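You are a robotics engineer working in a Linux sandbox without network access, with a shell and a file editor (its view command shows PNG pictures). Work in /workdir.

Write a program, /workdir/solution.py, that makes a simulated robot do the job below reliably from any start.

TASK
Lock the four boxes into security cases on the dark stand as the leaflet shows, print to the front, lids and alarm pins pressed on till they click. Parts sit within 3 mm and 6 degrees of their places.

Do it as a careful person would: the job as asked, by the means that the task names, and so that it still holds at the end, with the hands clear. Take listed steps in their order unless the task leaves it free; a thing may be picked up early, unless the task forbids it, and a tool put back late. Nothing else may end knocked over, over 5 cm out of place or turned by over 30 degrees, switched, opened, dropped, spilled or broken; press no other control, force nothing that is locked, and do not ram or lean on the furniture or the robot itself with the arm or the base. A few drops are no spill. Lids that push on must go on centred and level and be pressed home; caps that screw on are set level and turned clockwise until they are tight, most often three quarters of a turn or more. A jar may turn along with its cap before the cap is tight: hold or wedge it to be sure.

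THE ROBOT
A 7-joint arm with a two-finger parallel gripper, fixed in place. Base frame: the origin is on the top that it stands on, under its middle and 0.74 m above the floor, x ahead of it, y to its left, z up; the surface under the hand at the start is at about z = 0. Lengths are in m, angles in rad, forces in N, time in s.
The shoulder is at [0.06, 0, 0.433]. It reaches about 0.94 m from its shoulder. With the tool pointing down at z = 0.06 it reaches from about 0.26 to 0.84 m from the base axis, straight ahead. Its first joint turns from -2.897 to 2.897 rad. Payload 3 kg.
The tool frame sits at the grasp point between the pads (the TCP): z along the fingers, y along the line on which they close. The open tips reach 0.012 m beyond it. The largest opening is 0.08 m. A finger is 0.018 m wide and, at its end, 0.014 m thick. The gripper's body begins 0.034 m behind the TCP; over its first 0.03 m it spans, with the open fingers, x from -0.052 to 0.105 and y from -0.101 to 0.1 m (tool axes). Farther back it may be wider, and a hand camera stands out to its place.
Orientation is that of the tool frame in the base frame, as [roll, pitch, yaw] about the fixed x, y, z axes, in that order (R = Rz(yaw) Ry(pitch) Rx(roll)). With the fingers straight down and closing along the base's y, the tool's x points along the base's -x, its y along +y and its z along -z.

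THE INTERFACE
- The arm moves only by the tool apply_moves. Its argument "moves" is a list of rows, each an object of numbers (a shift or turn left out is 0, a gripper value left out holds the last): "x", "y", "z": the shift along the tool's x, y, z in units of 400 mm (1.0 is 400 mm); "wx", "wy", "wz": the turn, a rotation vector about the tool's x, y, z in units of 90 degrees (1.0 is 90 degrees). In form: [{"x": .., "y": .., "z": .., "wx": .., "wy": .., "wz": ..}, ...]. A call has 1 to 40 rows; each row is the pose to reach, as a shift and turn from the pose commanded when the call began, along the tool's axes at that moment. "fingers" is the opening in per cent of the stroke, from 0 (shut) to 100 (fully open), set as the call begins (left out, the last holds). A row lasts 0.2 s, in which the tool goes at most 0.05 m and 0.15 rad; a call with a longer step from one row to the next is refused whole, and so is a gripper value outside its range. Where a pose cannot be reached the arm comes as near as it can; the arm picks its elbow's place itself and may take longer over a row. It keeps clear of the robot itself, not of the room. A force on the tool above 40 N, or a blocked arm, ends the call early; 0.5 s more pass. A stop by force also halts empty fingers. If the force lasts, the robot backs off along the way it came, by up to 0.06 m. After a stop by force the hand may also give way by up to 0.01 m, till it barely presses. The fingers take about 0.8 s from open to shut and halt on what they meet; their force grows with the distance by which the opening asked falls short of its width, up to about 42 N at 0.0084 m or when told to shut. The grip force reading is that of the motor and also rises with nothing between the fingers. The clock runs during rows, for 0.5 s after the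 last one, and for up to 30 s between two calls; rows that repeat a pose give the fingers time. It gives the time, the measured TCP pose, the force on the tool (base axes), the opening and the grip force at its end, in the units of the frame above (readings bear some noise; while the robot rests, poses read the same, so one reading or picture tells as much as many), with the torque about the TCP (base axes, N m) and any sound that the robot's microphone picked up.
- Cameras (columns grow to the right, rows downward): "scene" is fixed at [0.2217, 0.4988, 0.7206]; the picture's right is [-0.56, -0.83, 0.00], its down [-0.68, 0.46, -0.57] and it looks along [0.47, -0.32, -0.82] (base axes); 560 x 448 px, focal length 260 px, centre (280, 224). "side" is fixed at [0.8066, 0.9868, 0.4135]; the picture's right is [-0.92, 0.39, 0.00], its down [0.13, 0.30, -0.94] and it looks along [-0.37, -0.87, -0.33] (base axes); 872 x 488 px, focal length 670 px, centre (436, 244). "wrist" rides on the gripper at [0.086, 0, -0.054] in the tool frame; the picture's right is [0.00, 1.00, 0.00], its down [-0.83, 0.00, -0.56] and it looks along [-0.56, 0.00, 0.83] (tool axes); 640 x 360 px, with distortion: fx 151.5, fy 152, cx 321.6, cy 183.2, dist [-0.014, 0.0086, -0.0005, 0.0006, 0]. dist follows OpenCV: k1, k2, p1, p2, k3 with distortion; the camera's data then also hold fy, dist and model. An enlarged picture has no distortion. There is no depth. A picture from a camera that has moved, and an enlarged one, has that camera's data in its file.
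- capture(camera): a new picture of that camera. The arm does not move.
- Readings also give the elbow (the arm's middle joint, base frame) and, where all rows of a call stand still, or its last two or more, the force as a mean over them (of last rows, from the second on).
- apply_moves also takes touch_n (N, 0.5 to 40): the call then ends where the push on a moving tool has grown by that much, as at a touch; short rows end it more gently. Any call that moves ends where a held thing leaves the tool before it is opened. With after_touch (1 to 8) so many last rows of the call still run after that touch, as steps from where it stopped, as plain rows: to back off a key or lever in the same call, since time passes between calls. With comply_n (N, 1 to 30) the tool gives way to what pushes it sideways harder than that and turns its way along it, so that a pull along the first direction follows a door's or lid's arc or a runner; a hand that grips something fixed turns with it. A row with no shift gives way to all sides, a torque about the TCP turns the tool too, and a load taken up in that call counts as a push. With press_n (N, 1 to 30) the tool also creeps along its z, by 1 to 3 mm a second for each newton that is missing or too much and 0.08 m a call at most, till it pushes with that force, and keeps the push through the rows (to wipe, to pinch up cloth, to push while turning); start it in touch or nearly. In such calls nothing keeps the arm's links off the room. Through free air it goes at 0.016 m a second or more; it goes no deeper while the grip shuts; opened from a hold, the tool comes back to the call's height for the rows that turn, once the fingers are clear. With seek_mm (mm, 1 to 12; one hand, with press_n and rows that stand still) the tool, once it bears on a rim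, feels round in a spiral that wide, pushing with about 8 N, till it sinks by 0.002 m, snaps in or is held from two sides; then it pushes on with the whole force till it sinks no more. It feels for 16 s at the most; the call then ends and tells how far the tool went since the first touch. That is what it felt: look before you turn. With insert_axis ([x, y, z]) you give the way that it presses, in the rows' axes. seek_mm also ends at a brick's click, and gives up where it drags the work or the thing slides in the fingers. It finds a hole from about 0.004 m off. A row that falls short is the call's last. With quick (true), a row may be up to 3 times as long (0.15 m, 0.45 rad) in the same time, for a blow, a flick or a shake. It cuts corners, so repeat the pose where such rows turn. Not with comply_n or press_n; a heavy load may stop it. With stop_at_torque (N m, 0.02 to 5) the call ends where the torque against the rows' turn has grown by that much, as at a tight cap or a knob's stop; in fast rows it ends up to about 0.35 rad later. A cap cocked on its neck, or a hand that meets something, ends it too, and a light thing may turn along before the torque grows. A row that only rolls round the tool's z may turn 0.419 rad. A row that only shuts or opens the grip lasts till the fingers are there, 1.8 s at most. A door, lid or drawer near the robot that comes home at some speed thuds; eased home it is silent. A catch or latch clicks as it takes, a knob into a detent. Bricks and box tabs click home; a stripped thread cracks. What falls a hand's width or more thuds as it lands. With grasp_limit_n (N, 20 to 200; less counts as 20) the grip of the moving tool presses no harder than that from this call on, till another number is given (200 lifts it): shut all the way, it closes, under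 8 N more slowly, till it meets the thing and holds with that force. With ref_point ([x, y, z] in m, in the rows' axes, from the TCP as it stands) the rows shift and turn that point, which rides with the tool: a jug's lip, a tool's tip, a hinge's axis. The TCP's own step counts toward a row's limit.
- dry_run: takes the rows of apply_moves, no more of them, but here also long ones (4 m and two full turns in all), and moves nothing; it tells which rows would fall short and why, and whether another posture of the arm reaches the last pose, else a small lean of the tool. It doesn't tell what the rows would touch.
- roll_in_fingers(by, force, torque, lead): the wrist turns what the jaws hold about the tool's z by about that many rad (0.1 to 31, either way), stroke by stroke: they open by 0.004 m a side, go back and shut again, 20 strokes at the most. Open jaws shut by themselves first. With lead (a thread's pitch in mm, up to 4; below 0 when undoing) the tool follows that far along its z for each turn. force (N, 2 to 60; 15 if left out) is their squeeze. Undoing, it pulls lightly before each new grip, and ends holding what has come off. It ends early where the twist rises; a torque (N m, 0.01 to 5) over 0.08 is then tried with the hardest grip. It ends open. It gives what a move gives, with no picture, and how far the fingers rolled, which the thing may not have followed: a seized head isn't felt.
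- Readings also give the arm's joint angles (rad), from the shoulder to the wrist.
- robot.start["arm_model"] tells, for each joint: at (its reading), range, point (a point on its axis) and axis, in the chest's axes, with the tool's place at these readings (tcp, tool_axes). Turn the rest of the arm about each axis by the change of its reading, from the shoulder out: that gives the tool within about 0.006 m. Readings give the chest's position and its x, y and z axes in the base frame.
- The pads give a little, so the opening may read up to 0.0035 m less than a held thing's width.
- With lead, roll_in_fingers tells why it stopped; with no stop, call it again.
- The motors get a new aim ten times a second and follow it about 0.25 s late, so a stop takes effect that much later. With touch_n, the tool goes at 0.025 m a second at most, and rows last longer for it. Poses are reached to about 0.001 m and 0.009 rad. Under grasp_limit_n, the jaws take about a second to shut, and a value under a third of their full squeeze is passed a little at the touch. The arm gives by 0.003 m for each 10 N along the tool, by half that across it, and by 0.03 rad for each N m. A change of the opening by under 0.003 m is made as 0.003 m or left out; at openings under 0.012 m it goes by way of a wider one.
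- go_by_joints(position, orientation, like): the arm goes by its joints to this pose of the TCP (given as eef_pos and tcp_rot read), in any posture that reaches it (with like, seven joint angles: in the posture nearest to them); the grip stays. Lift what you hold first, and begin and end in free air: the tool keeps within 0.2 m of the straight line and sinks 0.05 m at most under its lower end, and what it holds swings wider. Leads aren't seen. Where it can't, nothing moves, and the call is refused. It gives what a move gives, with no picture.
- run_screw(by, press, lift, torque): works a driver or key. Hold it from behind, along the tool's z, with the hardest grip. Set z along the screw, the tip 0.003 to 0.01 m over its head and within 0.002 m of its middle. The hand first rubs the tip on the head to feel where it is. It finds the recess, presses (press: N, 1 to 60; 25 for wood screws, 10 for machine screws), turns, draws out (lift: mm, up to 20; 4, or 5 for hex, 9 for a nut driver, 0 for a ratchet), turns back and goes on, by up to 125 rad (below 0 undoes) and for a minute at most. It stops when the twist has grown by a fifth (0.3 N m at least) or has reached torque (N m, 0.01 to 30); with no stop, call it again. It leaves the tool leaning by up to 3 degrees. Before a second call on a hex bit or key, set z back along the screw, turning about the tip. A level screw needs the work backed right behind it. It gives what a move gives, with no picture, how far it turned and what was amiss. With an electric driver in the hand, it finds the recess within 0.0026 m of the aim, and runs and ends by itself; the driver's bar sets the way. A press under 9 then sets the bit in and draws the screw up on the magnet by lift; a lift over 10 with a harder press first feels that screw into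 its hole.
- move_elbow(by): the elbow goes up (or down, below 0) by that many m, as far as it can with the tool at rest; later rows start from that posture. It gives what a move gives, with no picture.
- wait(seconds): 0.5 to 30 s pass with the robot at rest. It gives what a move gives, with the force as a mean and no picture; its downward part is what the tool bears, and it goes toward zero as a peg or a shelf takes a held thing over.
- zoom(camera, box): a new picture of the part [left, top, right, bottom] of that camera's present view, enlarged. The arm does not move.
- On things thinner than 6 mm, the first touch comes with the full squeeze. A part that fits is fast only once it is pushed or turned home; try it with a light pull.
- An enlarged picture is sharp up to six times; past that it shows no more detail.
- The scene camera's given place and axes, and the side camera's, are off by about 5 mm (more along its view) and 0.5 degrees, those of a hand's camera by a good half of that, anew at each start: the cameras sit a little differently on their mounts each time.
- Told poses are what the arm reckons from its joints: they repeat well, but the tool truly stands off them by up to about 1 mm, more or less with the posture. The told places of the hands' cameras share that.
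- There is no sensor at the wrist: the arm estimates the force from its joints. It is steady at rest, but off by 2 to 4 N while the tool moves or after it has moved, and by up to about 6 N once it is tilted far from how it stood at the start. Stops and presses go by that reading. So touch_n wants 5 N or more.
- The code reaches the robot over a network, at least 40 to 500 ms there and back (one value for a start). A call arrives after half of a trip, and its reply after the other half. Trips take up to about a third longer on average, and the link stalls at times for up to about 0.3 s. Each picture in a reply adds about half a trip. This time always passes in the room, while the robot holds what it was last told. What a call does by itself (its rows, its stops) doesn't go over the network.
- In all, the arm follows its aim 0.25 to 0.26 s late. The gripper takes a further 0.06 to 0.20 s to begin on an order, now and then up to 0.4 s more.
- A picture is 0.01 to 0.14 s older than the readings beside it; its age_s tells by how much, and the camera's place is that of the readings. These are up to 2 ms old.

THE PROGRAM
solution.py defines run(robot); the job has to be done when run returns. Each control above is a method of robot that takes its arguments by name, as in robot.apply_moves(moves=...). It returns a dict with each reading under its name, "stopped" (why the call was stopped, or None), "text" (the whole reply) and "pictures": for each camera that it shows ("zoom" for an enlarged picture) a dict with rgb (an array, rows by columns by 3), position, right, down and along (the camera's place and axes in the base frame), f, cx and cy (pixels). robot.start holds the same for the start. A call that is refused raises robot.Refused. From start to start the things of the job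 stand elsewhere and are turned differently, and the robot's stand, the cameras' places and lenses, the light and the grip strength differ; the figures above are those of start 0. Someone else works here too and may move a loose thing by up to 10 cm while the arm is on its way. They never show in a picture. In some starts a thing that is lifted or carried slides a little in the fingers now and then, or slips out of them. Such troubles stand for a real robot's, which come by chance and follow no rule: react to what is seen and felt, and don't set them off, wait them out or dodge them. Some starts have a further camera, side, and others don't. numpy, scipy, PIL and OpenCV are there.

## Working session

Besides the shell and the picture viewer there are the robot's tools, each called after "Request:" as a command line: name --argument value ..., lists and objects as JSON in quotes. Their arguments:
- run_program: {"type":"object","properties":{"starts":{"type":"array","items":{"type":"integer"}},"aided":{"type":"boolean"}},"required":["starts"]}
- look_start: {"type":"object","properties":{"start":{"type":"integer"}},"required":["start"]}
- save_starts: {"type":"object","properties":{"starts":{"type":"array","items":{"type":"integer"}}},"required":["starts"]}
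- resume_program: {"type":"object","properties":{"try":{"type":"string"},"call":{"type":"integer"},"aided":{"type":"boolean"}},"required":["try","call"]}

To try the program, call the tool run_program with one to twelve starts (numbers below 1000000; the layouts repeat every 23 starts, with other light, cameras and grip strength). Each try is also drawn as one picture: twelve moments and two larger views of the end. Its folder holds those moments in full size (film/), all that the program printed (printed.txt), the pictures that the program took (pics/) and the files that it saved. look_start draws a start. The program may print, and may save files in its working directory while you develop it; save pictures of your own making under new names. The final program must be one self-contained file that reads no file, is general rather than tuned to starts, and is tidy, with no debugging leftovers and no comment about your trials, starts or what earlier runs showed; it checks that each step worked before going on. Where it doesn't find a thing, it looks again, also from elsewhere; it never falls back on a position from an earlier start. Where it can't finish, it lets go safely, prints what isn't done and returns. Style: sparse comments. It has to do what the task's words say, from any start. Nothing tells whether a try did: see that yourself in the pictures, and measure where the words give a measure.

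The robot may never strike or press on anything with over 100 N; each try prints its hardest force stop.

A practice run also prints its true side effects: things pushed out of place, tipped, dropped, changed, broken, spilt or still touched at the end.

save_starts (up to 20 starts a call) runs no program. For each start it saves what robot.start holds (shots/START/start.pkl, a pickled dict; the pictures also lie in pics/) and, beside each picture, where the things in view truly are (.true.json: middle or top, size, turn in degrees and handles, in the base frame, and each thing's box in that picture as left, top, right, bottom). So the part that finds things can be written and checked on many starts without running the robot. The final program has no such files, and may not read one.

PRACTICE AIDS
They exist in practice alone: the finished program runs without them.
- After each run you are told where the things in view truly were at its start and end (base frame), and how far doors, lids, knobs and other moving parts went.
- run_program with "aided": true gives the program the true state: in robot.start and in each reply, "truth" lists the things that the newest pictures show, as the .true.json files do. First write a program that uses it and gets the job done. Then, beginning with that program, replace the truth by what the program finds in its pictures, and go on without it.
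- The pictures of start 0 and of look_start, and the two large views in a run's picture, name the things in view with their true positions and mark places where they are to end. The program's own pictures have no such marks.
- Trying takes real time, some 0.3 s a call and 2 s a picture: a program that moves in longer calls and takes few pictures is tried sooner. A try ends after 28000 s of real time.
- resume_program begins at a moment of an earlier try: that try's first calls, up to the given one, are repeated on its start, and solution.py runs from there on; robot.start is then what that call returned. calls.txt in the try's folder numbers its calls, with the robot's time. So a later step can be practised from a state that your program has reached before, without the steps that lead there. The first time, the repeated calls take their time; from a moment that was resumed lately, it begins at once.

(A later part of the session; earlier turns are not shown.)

```bash
cd /workdir; cat src/p1_geometry.py src/p2_things.py src/p3_arm.py
```

```text
"""Locks the four boxes into security cases: cases, boxes, lids, pins, in the leaflet's order.

Things are found by fitting their edges in the pictures. In each thing's own frame x points to
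the right as seen from the front, y to the back and z up. Lengths are in m.
"""
import itertools

import cv2
import numpy as np
from scipy.spatial.transform import Rotation

X, Y, Z = np.eye(3)


class Trouble(Exception):
    """A step that did not work."""


# ---------------------------------------------------------------- geometry

def frame(shift=(0, 0, 0), turn=(0, 0, 0)):
    shift, turn = np.broadcast_arrays(np.asarray(shift, float), np.asarray(turn, float))
    T = np.zeros(shift.shape[:-1] + (4, 4))
    T[..., :3, :3] = Rotation.from_rotvec(turn.reshape(-1, 3).copy()).as_matrix().reshape(T[..., :3, :3].shape)
    T[..., :3, 3], T[..., 3, 3] = shift, 1
    return T


def axes(x, y, z, origin):
    T = np.zeros(np.shape(x)[:-1] + (4, 4))
    T[..., :3, :] = np.stack(np.broadcast_arrays(x, y, z, origin), -1)
    T[..., 3, 3] = 1
    return T


def inv(T):
    return np.linalg.inv(T)


def place(T, points):
    return points @ np.swapaxes(T[..., :3, :3], -1, -2) + (T[:3, 3] if T.ndim == 2 else T[..., None, :3, 3])


def raised(T, height):
    return frame(np.multiply.outer(height, Z)) @ T


def turn_of(T):
    return Rotation.from_matrix(T[:3, :3]).as_rotvec()


def yaw_of(T):
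    return np.arctan2(T[1, 0] - T[0, 1], T[0, 0] + T[1, 1])


def apart(A, B):
    """Distance and angle between two poses."""
    return np.linalg.norm(A[:3, 3] - B[:3, 3]), np.linalg.norm(turn_of(inv(A) @ B))


def dot(a, b):
    return (a * b).sum(-1)


def unit(v):
    return v / np.maximum(np.linalg.norm(v, axis=-1, keepdims=True), 1e-12)


class Blocks:
    """Oriented boxes, each a centre frame and half sizes."""

    def __init__(self, T, half):
        self.T, self.half = T, half

    @staticmethod
    def of(*bounds):
        b = np.reshape(bounds, (-1, 3, 2)).astype(float)
        return Blocks(frame(b.mean(2)), (b[..., 1] - b[..., 0]) / 2)

    @staticmethod
    def join(many):
        many = [Blocks.of(), *many]
        return Blocks(np.concatenate([b.T for b in many]), np.concatenate([b.half for b in many]))

    def at(self, T):
        return Blocks(T[..., None, :, :] @ self.T, self.half)

    def corners(self):
        return place(self.T, self.half[:, None] * np.array(list(itertools.product((-1, 1), repeat=3)))).reshape(-1, 3)

    def near(self, points, reach):
        keep = self.distances(points.reshape(-1, 3)).min(0) < reach
        return Blocks(self.T[keep], self.half[keep])

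    def distances(self, points):
        """Signed distance of each point (..., 3) from each box."""
        local = np.einsum('...ni,...nij->...nj', points[..., None, :] - self.T[..., :3, 3], self.T[..., :3, :3])
        out = np.abs(local) - self.half
        return np.linalg.norm(np.maximum(out, 0), axis=-1) + np.minimum(out.max(-1), 0)

    def gap(self, other):
        """Least gap between these boxes (in any number of poses) and the others, by separating axes."""
        M = inv(self.T)[..., None, :, :] @ other.T
        R, t = M[..., :3, :3], M[..., :3, 3, None]
        Q, a, b = np.abs(R), self.half[..., None, :, None], other.half[:, None, :]
        p, q = [1, 2, 0], [2, 0, 1]
        own = (np.abs(t) - a)[..., 0] - (Q * b).sum(-1)
        theirs = np.abs((R * t).sum(-2)) - (Q * a).sum(-2) - other.half
        crossed = (np.abs(t[..., q, :] * R[..., p, :] - t[..., p, :] * R[..., q, :])
                   - a[..., p, :] * Q[..., q, :] - a[..., q, :] * Q[..., p, :]
                   - b[..., p] * Q[..., q] - b[..., q] * Q[..., p])
        crossed = np.where(Q < .99, crossed / np.sqrt(np.maximum(1 - Q ** 2, .01)), -1)
        gaps = np.maximum(np.maximum(own, theirs).max(-1), crossed.max((-1, -2)))
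        return gaps.min((-1, -2), initial=1)

    def hide(self, eye, points, slack=.0003):
        """Which points lie behind a box as seen from the eye."""
        back = inv(self.T)
        start = place(back, eye[None])
        way = place(back, points) - start
        way[np.abs(way) < 1e-9] = 1e-9
        half = self.half[:, None] - slack
        t0, t1 = (-half - start) / way, (half - start) / way
        enter, leave = np.minimum(t0, t1).max(-1), np.maximum(t0, t1).min(-1)
        return ((enter < leave) & (enter < 1) & (leave > 0)).any(0)


# ---------------------------------------------------------------- the things

WALL, FLOOR, TAB, TAB_HALF, HOLE_OUT, CAP, PLUG = .003, .004, .022, .01, .011, .014, .007
STAND_TOP, POCKET_FLOOR = .026, .008
HEAD, HEAD_RADIUS, SHANK, SHANK_RADIUS = .0155, .0094, .0315, .0027
HALVES = {'tall': (.025, .02, .102), 'wide': (.041, .017, .07)}
ROWS, COLUMNS = {'wide': -.04, 'tall': .04}, (-.07, .055)


def ring(x0, x1, y0, y1, z):
    corners = [(x0, y0, z), (x1, y0, z), (x1, y1, z), (x0, y1, z)]
    return list(zip(corners, corners[1:] + corners[:1]))


def uprights(x0, x1, y0, y1, z0, z1):
    return [((x, y, z0), (x, y, z1)) for x in (x0, x1) for y in (y0, y1)]


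def cuboid(*b):
    return ring(*b[:5]) + ring(*b[:4], b[5]) + uprights(*b)


def circle(x, z, radius, n=16):
    a = np.linspace(0, 2 * np.pi, n + 1)
    points = np.c_[x + radius * np.cos(a) / np.cos(np.pi / n), radius * np.sin(a) / np.cos(np.pi / n), z + 0 * a]
    return list(zip(points, points[1:]))


class Kind:
    """Edges that show, solids that hide, a hull to keep clear of, and zones (bounds, closing axes) to grip."""

    def __init__(self, name, edges, solids, hull=None, zones=(), dips=(), rounds=()):
        self.name, self.zones, self.dips, self.rounds = name, zones, dips, rounds
        self.edges = self.tops = np.reshape(edges, (-1, 2, 3)).astype(float)
        self.solids = solids if isinstance(solids, Blocks) else Blocks.of(*solids)
        self.hull = Blocks.of(*hull) if hull else self.solids

    @staticmethod
    def group(members):
        """One shape made of (kind, pose) pairs; its tops are the level edges that show from anywhere above."""
        edges = [place(T, kind.edges) for kind, T in members]
        whole = Kind(members[0][0].name, np.concatenate(edges), Blocks.join([kind.solids.at(T) for kind, T in members]))
        whole.tops = np.concatenate([e[e[..., 2].min(1) > e[..., 2].max() - (.0035 if kind is PIN else .002 if kind.zones or kind is STAND else 1)]
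                                     for e, (kind, _) in zip(edges, members)])
        return whole


def case_kind(size):
    a, b, h = HALVES[size]
    block, body = (a, a + TAB, -TAB_HALF, TAB_HALF, h - TAB, h - .0002), (-a, a, -b, b, 0, h)
    bar, u, v = .0033, a + .0003, b + .0003
    rim = [(-u, u, -v, bar - v), (-u, u, v - bar, v), (-u, bar - u, -v, v), (u - bar, u, -v, v)]
    posts = [(x, x + bar, y, y + bar, 0, h - WALL) for x in (-u, u - bar) for y in (-v, v - bar)]
    edges = cuboid(*block) + circle(a + HOLE_OUT, h, .0046) + [e for p in posts for e in uprights(*p)]
    for z in (h, h - WALL):
        edges += ring(-u, u, -v, v, z) + ring(bar - u, u - bar, bar - v, v - bar, z)
    zones = [(body, (0, 1, 2)), ((-a,) + block[1:], (0,))]
    return Kind(size + ' case', edges, [block] + posts + [r + (h - WALL, h) for r in rim], [body, block[:4] + (0, h)], zones, (.016, .012, .0095))


def box_kind(size):
    a, b, h = np.array(HALVES[size]) - (.0045, .0045, .013)
    body, seen = (-a, a, -b, b, 0, h), (.0002 - a, a - .0002, .0002 - b, b - .0002, .0002, h - .0002)
    return Kind(size + ' box', cuboid(*seen), [seen], [body], [(body, (0, 1, 2))], (.012, .0095))


def lid_kind(size):
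    a, b, _ = HALVES[size]
    cap, tab = (-a, a, -b, b, 0, CAP), (a, a + TAB, -TAB_HALF, TAB_HALF, 0, CAP)
    seen = (.0005 - a, a - .0005, .0005 - b, b - .0005, .0004, CAP - .0004)
    plug = (WALL - a, a - WALL, WALL - b, b - WALL, -PLUG, 0)
    edges = cuboid(*seen) + cuboid(*tab) + circle(a + HOLE_OUT, CAP, .0048)
    zones = [(cap, (1,)), (tab, (1,)), ((-a,) + tab[1:], (0,))]
    return Kind(size + ' lid', edges, [seen, tab], [cap, tab, plug], zones, (.012,))


def drum(radius, z0, z1):
    a, b = radius * np.cos(np.pi / 16), radius * np.sin(np.pi / 16) + .0003
    return [Blocks.of((-a, a, -b, b, z0, z1)).at(frame(turn=k * np.pi / 8 * Z)) for k in range(8)]


def pin_kind():
    r, s, shoulder, flat = HEAD_RADIUS, SHANK_RADIUS, HEAD - .0032, .0061
    head = (-r, r, -r, r, 0, HEAD)
    edges = circle(0, HEAD, flat) + circle(0, shoulder, r, 32) + circle(0, 0, r, 32)
    return Kind('pin', edges, Blocks.join(drum(r, 0, shoulder) + drum(flat, 0, HEAD)), [head, (-s, s, -s, s, -SHANK, 0)],
                [(head, (1,))], (.0135,), [(r, 0, shoulder), (s, .004 - SHANK, 0)])


def stand_kind():
    top = STAND_TOP
    edges, solids = cuboid(-.13, .13, -.075, .075, 0, top)[4:], [(-.13, .13, -.075, .075, 0, POCKET_FLOOR)]
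    for size, y in ROWS.items():
        a, b = HALVES[size][0] + .00275, HALVES[size][1] + .00275
        for x in COLUMNS:
            edges += ring(x - a, x + a, y - b, y + b, top) + ring(x - a + .002, x + a - .002, y - b + .002, y + b - .002, top - .003)
        cuts = (-.13, COLUMNS[0] - a, COLUMNS[0] + a, COLUMNS[1] - a, COLUMNS[1] + a, .13)
        half = sorted((0, np.sign(y) * .075))
        solids += [(*cuts[k:k + 2], *half, 0, top) for k in (0, 2, 4)]
        solids += [(-.13, .13, half[0], y - b, 0, top), (-.13, .13, y + b, half[1], 0, top)]
    return Kind('stand', edges, solids, [(-.13, .13, -.075, .075, 0, top)])


def tray_kind(name, *slabs):
    return Kind(name, [e for s in slabs for e in ring(*s[:4], s[5])], slabs)


def leaflet_kind():
    lean = frame(turn=1.075 * X)
    board = Blocks.of((-.21, .21, 0, .3, -.004, 0)).at(lean)
    return Kind('leaflet', place(lean, np.array(ring(-.21, .21, 0, .3, 0))), board)


CASES, BOXES, LIDS = ({size: make(size) for size in HALVES} for make in (case_kind, box_kind, lid_kind))
PIN, STAND, LEAFLET = pin_kind(), stand_kind(), leaflet_kind()
TRAYS = {
    tray_kind('box tray', (-.106, .106, -.082, .068, 0, .016), (-.106, .106, -.128, -.082, 0, .037)):
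        [(BOXES[s], (x, y, .004)) for s, y in ROWS.items() for x in (-.05, .05)]
        + [(PIN, (x, -.105, .037)) for x in (-.075, -.025, .025, .075)],
    tray_kind('case tray', (-.119, .119, -.07, .07, 0, .016)):
        [(CASES[s], (x, y, .004)) for s, y in ROWS.items() for x in (-.0735, .0515)],
    tray_kind('lid tray', (-.12, .12, -.065, .065, 0, .012)):
        [(LIDS[s], (x, y, .012)) for s, y in ROWS.items() for x in (-.0735, .0515)],
}


class Thing:
    """Something on the table, with its pose and the thing that it sits in."""

    def __init__(self, kind, T, seat=None):
        self.kind, self.T, self.seat = kind, T, seat
        self.fitted = self.lost = False

    def within(self, other):
        return self is other or (self.seat is not None and self.seat.within(other))


# ---------------------------------------------------------------- the arm's shape

SHOULDER = np.array([.06, 0, .433])
UPPER, KNEE, FORE, WRIST, REACH = .316, .0825, .384, .088, .207
LIMITS = np.array([[-2.862, 2.862], [-1.727, 1.727], [-2.862, 2.862], [.55, 3.036],
                   [-2.862, 2.862], [-.575, 3.124], [-3.647, 2.076]])
TIP, PAD_BACK, PAD_HALF, STROKE = .012, -.0045, .009, .08
CAMERA = frame((.092, 0, -.064), -.597 * Y)
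STALK = frame((.056, 0, -.081), -.42 * Y)
HAND = Blocks.join([
    Blocks.of((-.019, .019, -.103, .103, -.06, -.034), (-.023, .023, -.103, .106, -.125, -.06),
              (-.032, .032, -.045, .045, -.11, -.075), (-.053, -.03, -.017, .017, -.081, -.043),
              (-.04, .04, -.09, .045, -.14, -.108)),
    Blocks.of((-.013, .013, -.013, .013, -.013, .013)).at(CAMERA),
    Blocks.of((-.035, .035, -.005, .005, -.005, .005)).at(STALK)])
HAND_FRONT = Blocks(HAND.T[:2], HAND.half[:2])
TABLE = Blocks.of((-2, 2, -2, 2, -.1, 0))
MOUNT = Blocks.of((-.2, .14, -.125, .22, 0, .1), (-.09, .125, -.095, .095, .1, .115), (-.19, -.11, .13, .21, 0, 1.2))
TRUNK = np.array([[.06, 0, z, r] for z, r in ((.12, .072), (.16, .068), (.2, .063), (.24, .06), (.28, .06),
                                              (.32, .06), (.36, .06), (.4, .06))] + [[0, 0, .13, .09]])


def fingers(width):
    """The two fingers at the given openings, in the tool frame."""
    part = Blocks.of((-PAD_HALF, PAD_HALF, 0, .0145, PAD_BACK, TIP), (-.0105, .0105, .008, .021, -.018, PAD_BACK),
                     (-.0105, .0105, .012, .027, -.034, -.018))
    side = frame(np.multiply.outer(width, Y / 2))[..., None, :, :] @ part.T
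    return Blocks(np.concatenate([side, frame(turn=np.pi * Z) @ side], -3), np.tile(part.half, (2, 1)))


def forward(q):
    """Tool pose, balls round the outer links and balls round the shoulder, for joint angles (..., 7)."""
    c, s = np.cos(q)[..., None], np.sin(q)[..., None]
    c, s = np.moveaxis(c, -2, 0), np.moveaxis(s, -2, 0)
    a2 = c[0] * Y - s[0] * X
    a3 = s[1] * (c[0] * X + s[0] * Y) + c[1] * Z
    a4 = c[2] * a2 + s[2] * np.cross(a3, a2)
    ahead = np.cross(a4, a3)
    a5 = c[3] * a3 + s[3] * ahead
    a6 = c[4] * a4 + s[4] * np.cross(a5, a4)
    across = np.cross(a6, a5)
    z, out = c[5] * a5 + s[5] * across, s[5] * a5 - c[5] * across
    x = -c[6] * out - s[6] * np.cross(z, out)
    elbow = SHOULDER + UPPER * a3 + KNEE * ahead
    wrist = elbow + FORE * a5 - KNEE * np.cross(a4, a5)
    flange = wrist + WRIST * out

    def balls(*items):
        return np.stack([np.concatenate([p, np.full(p.shape[:-1] + (1,), r)], -1) for p, r in items], -2)

    outer = balls((wrist, .05), (wrist + .075 * a6, .05), (wrist - .08 * a5 + .085 * a6, .03),
                  (wrist - .15 * a5 + .07 * a6, .035), (wrist - .23 * a5, .058), (wrist + .045 * out, .05),
                  (flange - .045 * z, .045), (flange, .046), (flange + .055 * z, .046),
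                  (elbow + .05 * a4, .06), (elbow - .05 * a4, .06), (SHOULDER + .19 * a3, .06))
    inner = balls((SHOULDER + .065 * a2, .06), (SHOULDER - .065 * a2, .06), (SHOULDER - .04 * a2 - .06 * Z, .06),
                  (SHOULDER + .04 * a2 + .06 * a3, .06))
    return axes(x, np.cross(z, x), z, flange + REACH * z), outer, inner


def postures(T, step=.16):
    """Joint angles (..., n, 7) along all self-motions that give the tool poses T; NaN where there are none."""
    last, bend, flip = (g.ravel() for g in np.meshgrid(np.arange(LIMITS[6, 0] + .1, LIMITS[6, 1], step), (1, -1), (1, -1)))
    x, y, z, tcp = (T[..., None, :3, k] for k in range(4))
    out = np.sin(last)[:, None] * y - np.cos(last)[:, None] * x
    span = tcp - REACH * z - WRIST * out - SHOULDER
    k0, k1 = UPPER * FORE - KNEE ** 2, KNEE * (UPPER + FORE)
    with np.errstate(invalid='ignore'):
        q4 = np.arctan2(k1, k0) + np.arccos((dot(span, span) - UPPER ** 2 - FORE ** 2 - 2 * KNEE ** 2) / 2 / np.hypot(k0, k1))
        c4, s4 = np.cos(q4)[..., None], np.sin(q4)[..., None]
        along, aside = FORE + UPPER * c4 + KNEE * s4, KNEE * c4 - UPPER * s4 - KNEE
        q6 = np.arctan2(dot(span, out), dot(span, z)) + bend * np.arccos(along[..., 0] / np.hypot(dot(span, out), dot(span, z)))
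        q6 = (q6 + 2) % (2 * np.pi) - 2
        a5 = np.cos(q6)[..., None] * z + np.sin(q6)[..., None] * out
        side = (span - along * a5) / aside
        a3, a4, a6 = c4 * a5 - s4 * side, np.cross(a5, side), np.cross(out, z)
        q1, q2 = np.arctan2(flip * a3[..., 1], flip * a3[..., 0]), flip * np.arccos(a3[..., 2])
    a2 = np.cos(q1)[..., None] * Y - np.sin(q1)[..., None] * X
    q3 = np.arctan2(dot(np.cross(a2, a4), a3), dot(a2, a4))
    q5 = np.arctan2(dot(np.cross(a4, a6), a5), dot(a4, a6))
    return np.stack([q1, q2, q3, q4, q5, q6, last + 0 * q1], -1)


def track(T, q):
    """The posture for the tool pose T that the arm comes to from q with the least motion, or None."""
    for _ in range(25):
        poses = forward(q + 1e-5 * np.eye(8, 7, -1))[0]
        errors = np.c_[(T - poses)[:, :3, 3], .3 * Rotation.from_matrix((T @ inv(poses))[:, :3, :3]).as_rotvec()]
        if np.linalg.norm(errors[0]) < 1e-4:
            return q
        J = (errors[0] - errors[1:]).T / 1e-5
        give = J * (np.minimum(q - LIMITS[:, 0], LIMITS[:, 1] - q) / .1).clip(.02, 1)
        q = (q + give.T @ np.linalg.solve(J @ give.T + 1e-4 * np.eye(6), errors[0])).clip(*LIMITS.T)
    return None


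def arm_gaps(q, room):
    """Gap between the arm's links and the room, and between hand or forearm and the robot's own trunk."""
    T, outer, inner = forward(q)
    to_room = (room.distances(outer[..., :3]) - outer[..., 3:]).min((-1, -2), initial=1)
    trunk = np.concatenate([np.broadcast_to(TRUNK, q.shape[:-1] + TRUNK.shape), inner], -2)
    fore = outer[..., :9, None, :]
    links = np.linalg.norm(fore[..., :3] - trunk[..., None, :, :3], axis=-1) - fore[..., 3] - trunk[..., None, :, 3]
    hand = HAND.distances(place(inv(T), trunk[..., :3])) - trunk[..., 3:]
    return to_room, np.minimum(links.min((-1, -2)), hand.min((-1, -2)))


def squeeze(gap, least, ample):
    """Cost of a tight gap: 0 when ample, 1 at the least that is allowed, infinite below."""
    return np.where(gap >= least, (np.maximum(ample - gap, 0) / (ample - least)) ** 2, np.inf)


def best_posture(T, room):
    """For runs of tool poses (n, m, 4, 4): the cost and the joint angles of the easiest posture along each."""
    q = postures(T)
    slack = np.nan_to_num(np.minimum(q - LIMITS[:, 0], LIMITS[:, 1] - q), nan=-1)
    cost = 1.5 * squeeze(slack, .03, np.array([.4, .3, .4, .2, .5, .35, .4])).sum(-1)
    cost += np.nan_to_num(q ** 2) @ [.01, 0, .1, 0, .1, 0, 0]
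    cost = cost.max(1) + np.nan_to_num(np.ptp(q, axis=1)).max(-1) ** 2 * .15
    rank = np.argsort(cost, 1)[:, :14]
    cost, q = np.take_along_axis(cost, rank, 1), np.take_along_axis(np.swapaxes(q, 1, 2), rank[..., None, None], 1)
    fine = np.isfinite(cost)
    to_room, to_self = arm_gaps(q[fine], room)
    cost[fine] += (squeeze(to_room, .01, .04) + squeeze(to_self, .012, .04)).max(1)
    pick, rows = cost.argmin(1), np.arange(len(cost))
    return cost[rows, pick], q[rows, pick]
```

```bash
cd /workdir; cat src/p4_grips.py src/p5_sight.py src/p6_motion.py
```

```text
# ---------------------------------------------------------------- choosing a grip

class Grips:
    """Ways to hold a part: tool poses in the part's frame, with width, opening and cost."""

    def __init__(self, kind, up=Z):
        found = []
        for bounds, closings in kind.zones:
            low, high = np.reshape(bounds, (3, 2)).T
            for k in closings:
                if abs(up[k]) < .5 and high[k] - low[k] < STROKE - .006:
                    found += self.along_face(kind, low, high, np.eye(3)[k], up)
        self.spins = 18 if kind is PIN and up is Z else 1
        T, self.width, cost = (np.array(column) for column in zip(*found))
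        self.opening = np.minimum(self.width + .012, STROKE)
        own = np.minimum(fingers(self.width + .002).at(T).gap(kind.hull) + .004, HAND.at(T).gap(kind.hull))
        keep = own > .004
        self.T, self.width, self.opening, self.cost = T[keep], self.width[keep], self.opening[keep], cost[keep]

    @staticmethod
    def along_face(kind, low, high, closing, up):
        size, across = high - low, np.cross(closing, up)
        room = max(np.abs(across) @ size / 2 - PAD_HALF, 0)
        offsets = np.linspace(-room, room, 2 * int(room / .008 + .5) + 1) if room > .004 else [0]
        top = (low + high) / 2 + up * size / 2
        width, centre = closing @ size, kind.hull.T[0, :3, 3]
        for side, tilt, offset, dip in itertools.product((1, -1), np.radians(np.arange(-56, 57, 7)), offsets, kind.dips):
            z, y = np.sin(tilt) * across - np.cos(tilt) * up, side * closing
            tcp = top + offset * across + (TIP * np.cos(tilt) + PAD_HALF * abs(np.sin(tilt)) - dip) * up
            x = np.cross(y, z)
            cost = (tilt ** 2 + (dot(tcp - centre, across) / .05) ** 2 + (kind.dips[0] - dip) * 60
                    + max(width - .06, 0) * 40 + .15 * (1 - x[0]) * (kind is not PIN) + 3 * max(-x @ up - .3, 0))
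            yield axes(x, y, z, tcp), width, cost

    def spun(self, T):
        """Tool poses (grip, spin) for the part at T; only a pin may be taken from any side."""
        return (T @ frame(turn=np.outer(np.arange(self.spins), 2 * np.pi / self.spins * Z)))[None] @ self.T[:, None]

    def rate(self, T, rise, room, most):
        """For each grip that costs under the most: its cost on the part at T, the tool's pose and the posture."""
        tools = self.spun(T)
        cost, q = np.full(tools.shape[:2], np.inf), np.zeros(tools.shape[:2] + (7,))
        rows = np.arange(len(cost))
        tried = self.cost < most
        if tried.any():
            cost[tried] = hand_cost(tools[tried], self.opening[tried, None], room)
        tried = cost + self.cost[:, None] < most
        if tried.any():
            extra, run = best_posture(raised(tools[tried][:, None], np.array([0, rise])), room)
            cost[tried], q[tried] = cost[tried] + extra, run[:, 0]
        cost[~tried] = np.inf
        spin = cost.argmin(1)
        return cost[rows, spin], tools[rows, spin], q[rows, spin]


def hand_cost(T, opening, room):
    """Cost of the hand's nearness to the room, for tool poses T."""
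    body = HAND.at(T).gap(room.near(T[..., :3, 3], .19))
    tips = fingers(opening + 0 * body).at(T).gap(room.near(T[..., :3, 3], .08))
    return squeeze(body, .003, .012) + .3 * squeeze(tips, .0008, .0015)


# ---------------------------------------------------------------- fitting edges in pictures

class View:
    """An enlarged, hence undistorted, picture and the pose of its camera."""

    def __init__(self, picture, correction):
        u, _, v = np.linalg.svd(np.c_[picture['right'], picture['down'], picture['along']])
        self.T = axes(*(u @ v).T, picture['position']) @ correction
        self.rgb, self.f = picture['rgb'], picture['f']
        self.centre = np.array([picture['cx'], picture['cy']]) - .5
        self.image = cv2.GaussianBlur(np.sqrt(self.rgb.astype(np.float32) + 12), (0, 0), .9)
        self.field, self.noise = edge_field(self.image)

    def pixels(self, local):
        return self.centre + self.f * local[..., :2] / np.maximum(local[..., 2:], 1e-3)

    def project(self, T, points):
        return self.pixels(place(inv(self.T) @ T, points))

    def holds(self, uv, margin=4):
        return ((uv > margin) & (uv < np.array(self.rgb.shape[1::-1]) - 1 - margin)).all(-1)

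    def edges_near(self, uv, along, reach):
        """The likeliest edge across each point: its offset in pixels, and a weight."""
        normal, steps = along @ [[0, 1], [-1, 0]], np.arange(-reach - 1, reach + 1.01, .5)
        line = uv[:, None] + steps[:, None] * normal[:, None]
        profile = np.mean([read(self.image, line + k * along[:, None], cv2.INTER_CUBIC) for k in (-3, -1.5, 0, 1.5, 3)], 0)
        slope = np.linalg.norm(profile[:, 2:] - profile[:, :-2], axis=2) / self.noise
        before, at, after, steps = slope[:, :-2], slope[:, 1:-1], slope[:, 2:], steps[2:-2]
        merit = ((at >= after) & (at > before)) * at / (at + 4) * np.exp(-(steps / reach) ** 2)
        k = np.arange(len(uv)), merit.argmax(1)
        between = (before[k] - after[k]) / np.minimum(before[k] - 2 * at[k] + after[k], -1e-6) / 4
        return steps[k[1]] + between.clip(-.5, .5), normal, (merit[k] > 0) * at[k] ** 2 / (at[k] ** 2 + 9)


def read(image, uv, how=cv2.INTER_LINEAR):
    table = uv.reshape(len(uv), -1, 2).astype(np.float32)
    return cv2.remap(image, table, None, how, borderMode=cv2.BORDER_REPLICATE).reshape(uv.shape[:-1] + (-1,))


def edge_field(image):
    """Edge directions as vectors at the doubled angle, of a length up to 1, and the level of the grain."""
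    gy, gx = np.gradient(image, axis=(0, 1))
    tensor = cv2.GaussianBlur(np.dstack([dot(gx, gx) - dot(gy, gy), 2 * dot(gx, gy), dot(gx, gx) + dot(gy, gy)]), (0, 0), .7)
    noise = max(np.sqrt(np.quantile(tensor[..., 2], .35)), .012)
    return tensor[..., :2] / (tensor[..., 2:] + 9 * noise ** 2), noise


def doubled(along):
    return np.stack([along[..., 1] ** 2 - along[..., 0] ** 2, -2 * along[..., 0] * along[..., 1]], -1)


def dots(edges, step):
    """Points along edges, and the edges' directions there."""
    run = edges[:, 1] - edges[:, 0]
    counts = np.maximum(np.linalg.norm(run, axis=1) // step, 1).astype(int)
    which = np.repeat(np.arange(len(edges)), counts)
    return edges[which, 0] + run[which] * np.concatenate([(np.arange(n) + .5) / n for n in counts])[:, None], unit(run[which])


class Sighting:
    """The edge points of a thing that a view should show."""

    def __init__(self, view, kind, T, hiders):
        eye = place(inv(T), view.T[:3, 3])
        side = unit(np.cross(Z, eye))
        limbs = np.reshape([[z * Z + r * s * side for z in ends] for r, *ends in kind.rounds for s in (1, -1)], (-1, 2, 3))
        points, ways = dots(np.concatenate([kind.edges, limbs]), max(.001, 4 * np.linalg.norm(eye) / view.f))
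        facing = ~kind.solids.hide(eye, points)
        seen = facing & view.holds(view.project(T, points)) & ~hiders.hide(view.T[:3, 3], place(T, points))
        self.view, self.points, self.ways = view, points[seen], ways[seen]
        self.share = seen.sum() / facing.sum() if seen.sum() >= 12 else 0

    def trace(self, T):
        uv = self.view.project(T, self.points)
        return uv, unit(self.view.project(T, self.points + 1e-4 * self.ways) - uv)

    def score(self, T):
        """How well the picture's edges lie along the thing's: near 0 by chance, 1 at best."""
        if not self.share:
            return 0
        uv, along = self.trace(T)
        return dot(read(self.view.field, uv), doubled(along)).mean()


def adjust(sightings, poses, sigma, x, reaches=(3, 2, 1.5)):
    """Refines the parameters x, where poses(x) gives a pose for each sighting and sigma their prior spread."""
    for reach in reaches:
        rows = []
        nudged = [poses(x + dx) for dx in 1e-5 * np.eye(len(x))]
        for k, (s, T) in enumerate(zip(sightings, poses(x))):
            uv, along = s.trace(T)
            offset, normal, weight = s.view.edges_near(uv, along, reach)
            moved = s.view.project(np.array([n[k] for n in nudged]), s.points)
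            rows.append((dot(moved - uv, normal).T / 1e-5, offset, weight))
        J, offset, weight = map(np.concatenate, zip(*rows))
        step = np.zeros(len(x))
        for _ in range(6):
            w = weight / (1 + ((J @ step - offset) / (.3 * reach)) ** 2) / 2
            step = np.linalg.solve(J.T @ (J * w[:, None]) + np.diag(sigma ** -2), J.T @ (w * offset) - x / sigma ** 2)
        x = x + step
    return x


def locate(view, kind, T, spread, hiders, pivot=None):
    """Best pose of a thing near T and its score; spread bounds the shifts and turns in the pivot's axes."""
    pivot, spread = T if pivot is None else pivot, np.array(spread)
    rest = inv(pivot) @ T

    def pose(x):
        return pivot @ frame(x[..., :3], x[..., 3:]) @ rest

    first = Sighting(view, kind, T, hiders)
    if not first.share:
        return T, 0
    thin = slice(None, None, len(first.points) // 250 + 1)
    points, (uv, along) = first.points[thin], (a[thin] for a in first.trace(T))
    travel = np.linalg.norm(view.project(pose(np.diag(spread)), points) - uv, axis=-1).mean(1)
    grain = next(g for g in 2.5 * 1.15 ** np.arange(40) if np.prod(2 * (travel // g) + 1) < 5000)
    grid = [np.arange(-n, n + 1) * s / (n + .5) for n, s in zip(travel // grain, spread)]
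    grid = np.stack(np.meshgrid(*grid), -1).reshape(-1, 6)
    field = cv2.GaussianBlur(view.field, (0, 0), .35 * grain)
    merit = dot(read(field, view.project(pose(grid), points)), doubled(along)).mean(1)
    found = []
    for _ in range(3):
        x = grid[merit.argmax()]
        merit[np.linalg.norm((grid - x) / spread * travel, axis=1) < 2.2 * grain] = -1
        sighting = Sighting(view, kind, pose(x), hiders)
        if sighting.share:
            x = adjust([sighting], lambda x: [pose(x)], spread / 2, x, (grain, 2, 1.5))
            found.append((pose(x), sighting.score(pose(x))))
    return max(found, key=lambda f: f[1], default=(T, 0))


def search(view, group, centre, radius, cell=.004, yaws=np.arange(72) * np.pi / 36):
    """Likely level poses of a group within the radius of the centre, best first."""
    points, ways = dots(group.tops, 2.5 * cell)
    points, ways = points[np.abs(ways[:, 2]) < .3], ways[np.abs(ways[:, 2]) < .3]
    n, rim = int(radius / cell), int(np.linalg.norm(points[:, :2], axis=1).max() / cell) + 2
    ticks = np.arange(-n - rim, n + rim + 1) * cell
    ground = np.stack(np.broadcast_arrays(ticks[None] + centre[0], ticks[:, None] + centre[1], 0), -1)
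    image = cv2.GaussianBlur(view.image, (0, 0), max(.3 * view.f * cell / np.linalg.norm(view.T[:3, 3] - centre), .3))
    levels, level_of = np.unique(np.round((points[:, 2] + centre[2]) / cell) * cell, return_inverse=True)
    fields = [edge_field(read(image, uv))[0] * view.holds(uv)[..., None]
              for uv in (view.project(np.eye(4), ground + level * Z) for level in levels)]
    found = []
    for yaw in yaws:
        T, total = frame(turn=yaw * Z), 0
        cells = np.round(place(T, points)[:, :2] / cell).astype(int) + rim
        for (i, j), way, level in zip(cells, doubled(place(T, ways)).astype(np.float32), level_of):
            total = total + fields[level][j:j + 2 * n + 1, i:i + 2 * n + 1] @ way
        j, i = np.unravel_index(total.argmax(), total.shape)
        found.append((total[j, i], frame(ground[j + rim, i + rim] + centre[2] * Z, yaw * Z)))
    best = []
    for _, T in sorted(found, key=lambda f: -f[0]):
        if all(apart(T, B)[0] > .015 or apart(T, B)[1] > .3 for B in best):
            best.append(T)
    return best[:3]


def finger_marks(width):
    """The edges of the pads that the hand camera sees, in the tool frame."""
    near, far, back, tip = .0094, -.0079, PAD_BACK, .0107
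    marks = np.array([((near, .0093, -.0035), (near, .0093, .009)), ((near, .01425, -.0035), (near, .01425, .009)),
                      ((near, .001, back), (near, .007, back)), ((far, .001, back), (far, .007, back)),
                      ((.008, .0081, back), (-.008, .0081, back)), ((near, .0098, tip), (near, .0132, tip))]) + width / 2 * Y
    return Kind('fingers', np.concatenate([marks, marks * (1, -1, 1)]), [])


# ---------------------------------------------------------------- moving the arm

def between(A, B, fractions):
    fractions = np.asarray(fractions)[:, None]
    T = frame(turn=fractions * turn_of(B @ inv(A))) @ A
    T[:, :3, 3] = A[:3, 3] + fractions * (B - A)[:3, 3]
    return T


def eased(A, B, pace=.035):
    """A straight run of poses that starts and ends gently."""
    distance, angle = apart(A, B)
    t = np.linspace(0, 1, int(1.5 * max(distance / pace, angle / .12)) + 3)[1:]
    return list(between(A, B, t * t * (3 - 2 * t)))


def steady(A, B, pace):
    return list(between(A, B, np.linspace(0, 1, int(apart(A, B)[0] / pace) + 2)[1:]))


class Arm:
    """The robot's moves, in base-frame poses."""

    def __init__(self, robot):
        self.robot, self.clicks, self.least_width = robot, 0, -1
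        self.note(robot.start)
        self.aim = self.T

    def note(self, reply, aim=None):
        self.T = frame(reply['eef_pos'], Rotation.from_euler('xyz', reply['tcp_rot']).as_rotvec())
        self.q, self.force = np.array(reply['joint angles']), np.array(reply['wrist_force'])
        self.width, self.stopped = reply['grip_width'], reply['stopped']
        self.aim = self.T if self.stopped else aim
        self.clicks += 'click' in reply['text']
        if self.width < self.least_width:
            raise Trouble('the part slipped out of the fingers')

    def follow(self, poses, opening=None, **options):
        """Runs through the poses; false if the arm was stopped."""
        if opening is not None:
            options['fingers'] = float(np.clip(100 * opening / STROKE, 0, 100))
        for k in range(0, len(poses), 40):
            part = poses[k:k + 40]
            rows = [np.r_[D[:3, 3] / .4, turn_of(D) / (np.pi / 2)].tolist() for D in inv(self.aim) @ part]
            moves = [dict(zip(('x', 'y', 'z', 'wx', 'wy', 'wz'), row)) for row in rows]
            self.note(self.robot.apply_moves(moves=moves, **options), part[-1])
            if self.stopped:
                return False
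        return True

    def glide(self, T, opening=None):
        """Goes straight to T through free air."""
        if not self.follow(eased(self.aim, T), opening) or apart(self.T, T)[0] > .004:
            self.aim = self.T
            raise Trouble('the arm fell short of its aim')

    def feel(self, T, pace, force):
        """Goes straight toward T; false if it met that force on the way."""
        return self.follow(steady(self.aim, T, pace), touch_n=force)

    def grip(self, opening):
        self.least_width = -1
        self.follow([self.aim], opening)

    def swing(self, q):
        """Goes to a posture along the straight line between the joint angles."""
        T = forward(q)[0]
        try:
            self.note(self.robot.go_by_joints(position=T[:3, 3].tolist(), like=q.tolist(),
                                              orientation=Rotation.from_matrix(T[:3, :3]).as_euler('xyz').tolist()), T)
        except self.robot.Refused:
            self.follow(list(forward(np.linspace(self.q, q, int(np.abs(q - self.q).sum() / .06) + 2))[0]))
        if self.stopped:
            raise Trouble('the arm was stopped on its way')

    def clear(self, q0, q1, body, room, margin):
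        """Whether the straight line between two postures keeps arm, hand and load off everything."""
        q = np.linspace(q0, q1, int(np.abs(q1 - q0).max() / .04) + 2)
        T = forward(q)[0]
        path = T[:, :3, 3]
        bow = np.linalg.norm(path - np.linspace(path[0], path[-1], len(q)), axis=1).max()
        if bow > .18 or path[:, 2].min() < min(path[0, 2], path[-1, 2]) - .04:
            return False
        to_room, to_self = arm_gaps(q, room)
        load = body.distances(place(inv(T), TRUNK[:, :3])) - TRUNK[:, 3:]
        return (min(to_room.min(), to_self.min(), load.min()) > margin / 2
                and body.at(T).gap(room.near(path, .22)).min() > margin)

    def column(self, T, q, least, body, room, margin):
        """The postures straight above T, with their heights, from which the arm may swing."""
        found = []
        for height in np.r_[np.arange(0, least, .02), least + np.arange(0, .24, .015)]:
            q = track(raised(T, height), q)
            if q is None or height and min(arm_gaps(q, room)) < .004:
                break
            if height >= least and self.clear(q, q, body, room, margin):
                found.append((height, q))
        return found

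    def route(self, T, q, least, body, room):
        """How far to rise, and the postures to swing through from there, to come to a place above T."""
        def cost(pair):
            (rise, _), (drop, _) = pair
            return max(self.T[2, 3] + rise, T[2, 3] + drop) + .3 * (rise + drop) + .02 * (rise > 0)

        scatter = np.random.default_rng(0).normal(size=(500, 7)) * np.linspace(.15, .8, 500)[:, None]
        for margin in (.018, .009):
            pairs = sorted(itertools.product(self.column(forward(self.q)[0], self.q, 0, body, room, margin),
                                             self.column(T, q, least, body, room, margin)), key=cost)
            for (rise, q0), (_, q1) in pairs:
                if self.clear(q0, q1, body, room, margin):
                    return rise, [q1]
            for ((rise, q0), (_, q1)), offset in zip(itertools.cycle(pairs[::3]), scatter):
                via = ((q0 + q1) / 2 + offset).clip(LIMITS[:, 0] + .1, LIMITS[:, 1] - .1)
                if all(self.clear(end, via, body, room, margin) for end in (via, q0, q1)):
                    return rise, [via, q1]
        raise Trouble('no clear way for the arm')

    def rise(self, height):
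        """Goes straight up by that much, or as far as the arm can."""
        q = self.q
        steps = [h for h in np.linspace(0, height, 6)[1:] if q is not None and (q := track(raised(self.aim, h), q)) is not None]
        if steps and not self.follow(eased(self.aim, raised(self.aim, steps[-1]))):
            raise Trouble('the arm was stopped on its way up')
        if apart(self.aim, self.T)[0] > .004:
            self.aim = self.T

    def travel(self, T, q, least, room, load=Blocks.of()):
        """Goes over everything in the room to a place at least so high above T, where the posture would be q."""
        body = Blocks.join([HAND, fingers(self.width), load])
        for _ in range(4):
            rise, stops = self.route(T, q, least, body, room)
            if not rise:
                for stop in stops:
                    self.swing(stop)
                return
            self.rise(rise + .003)
        raise Trouble('the arm does not get clear')
```

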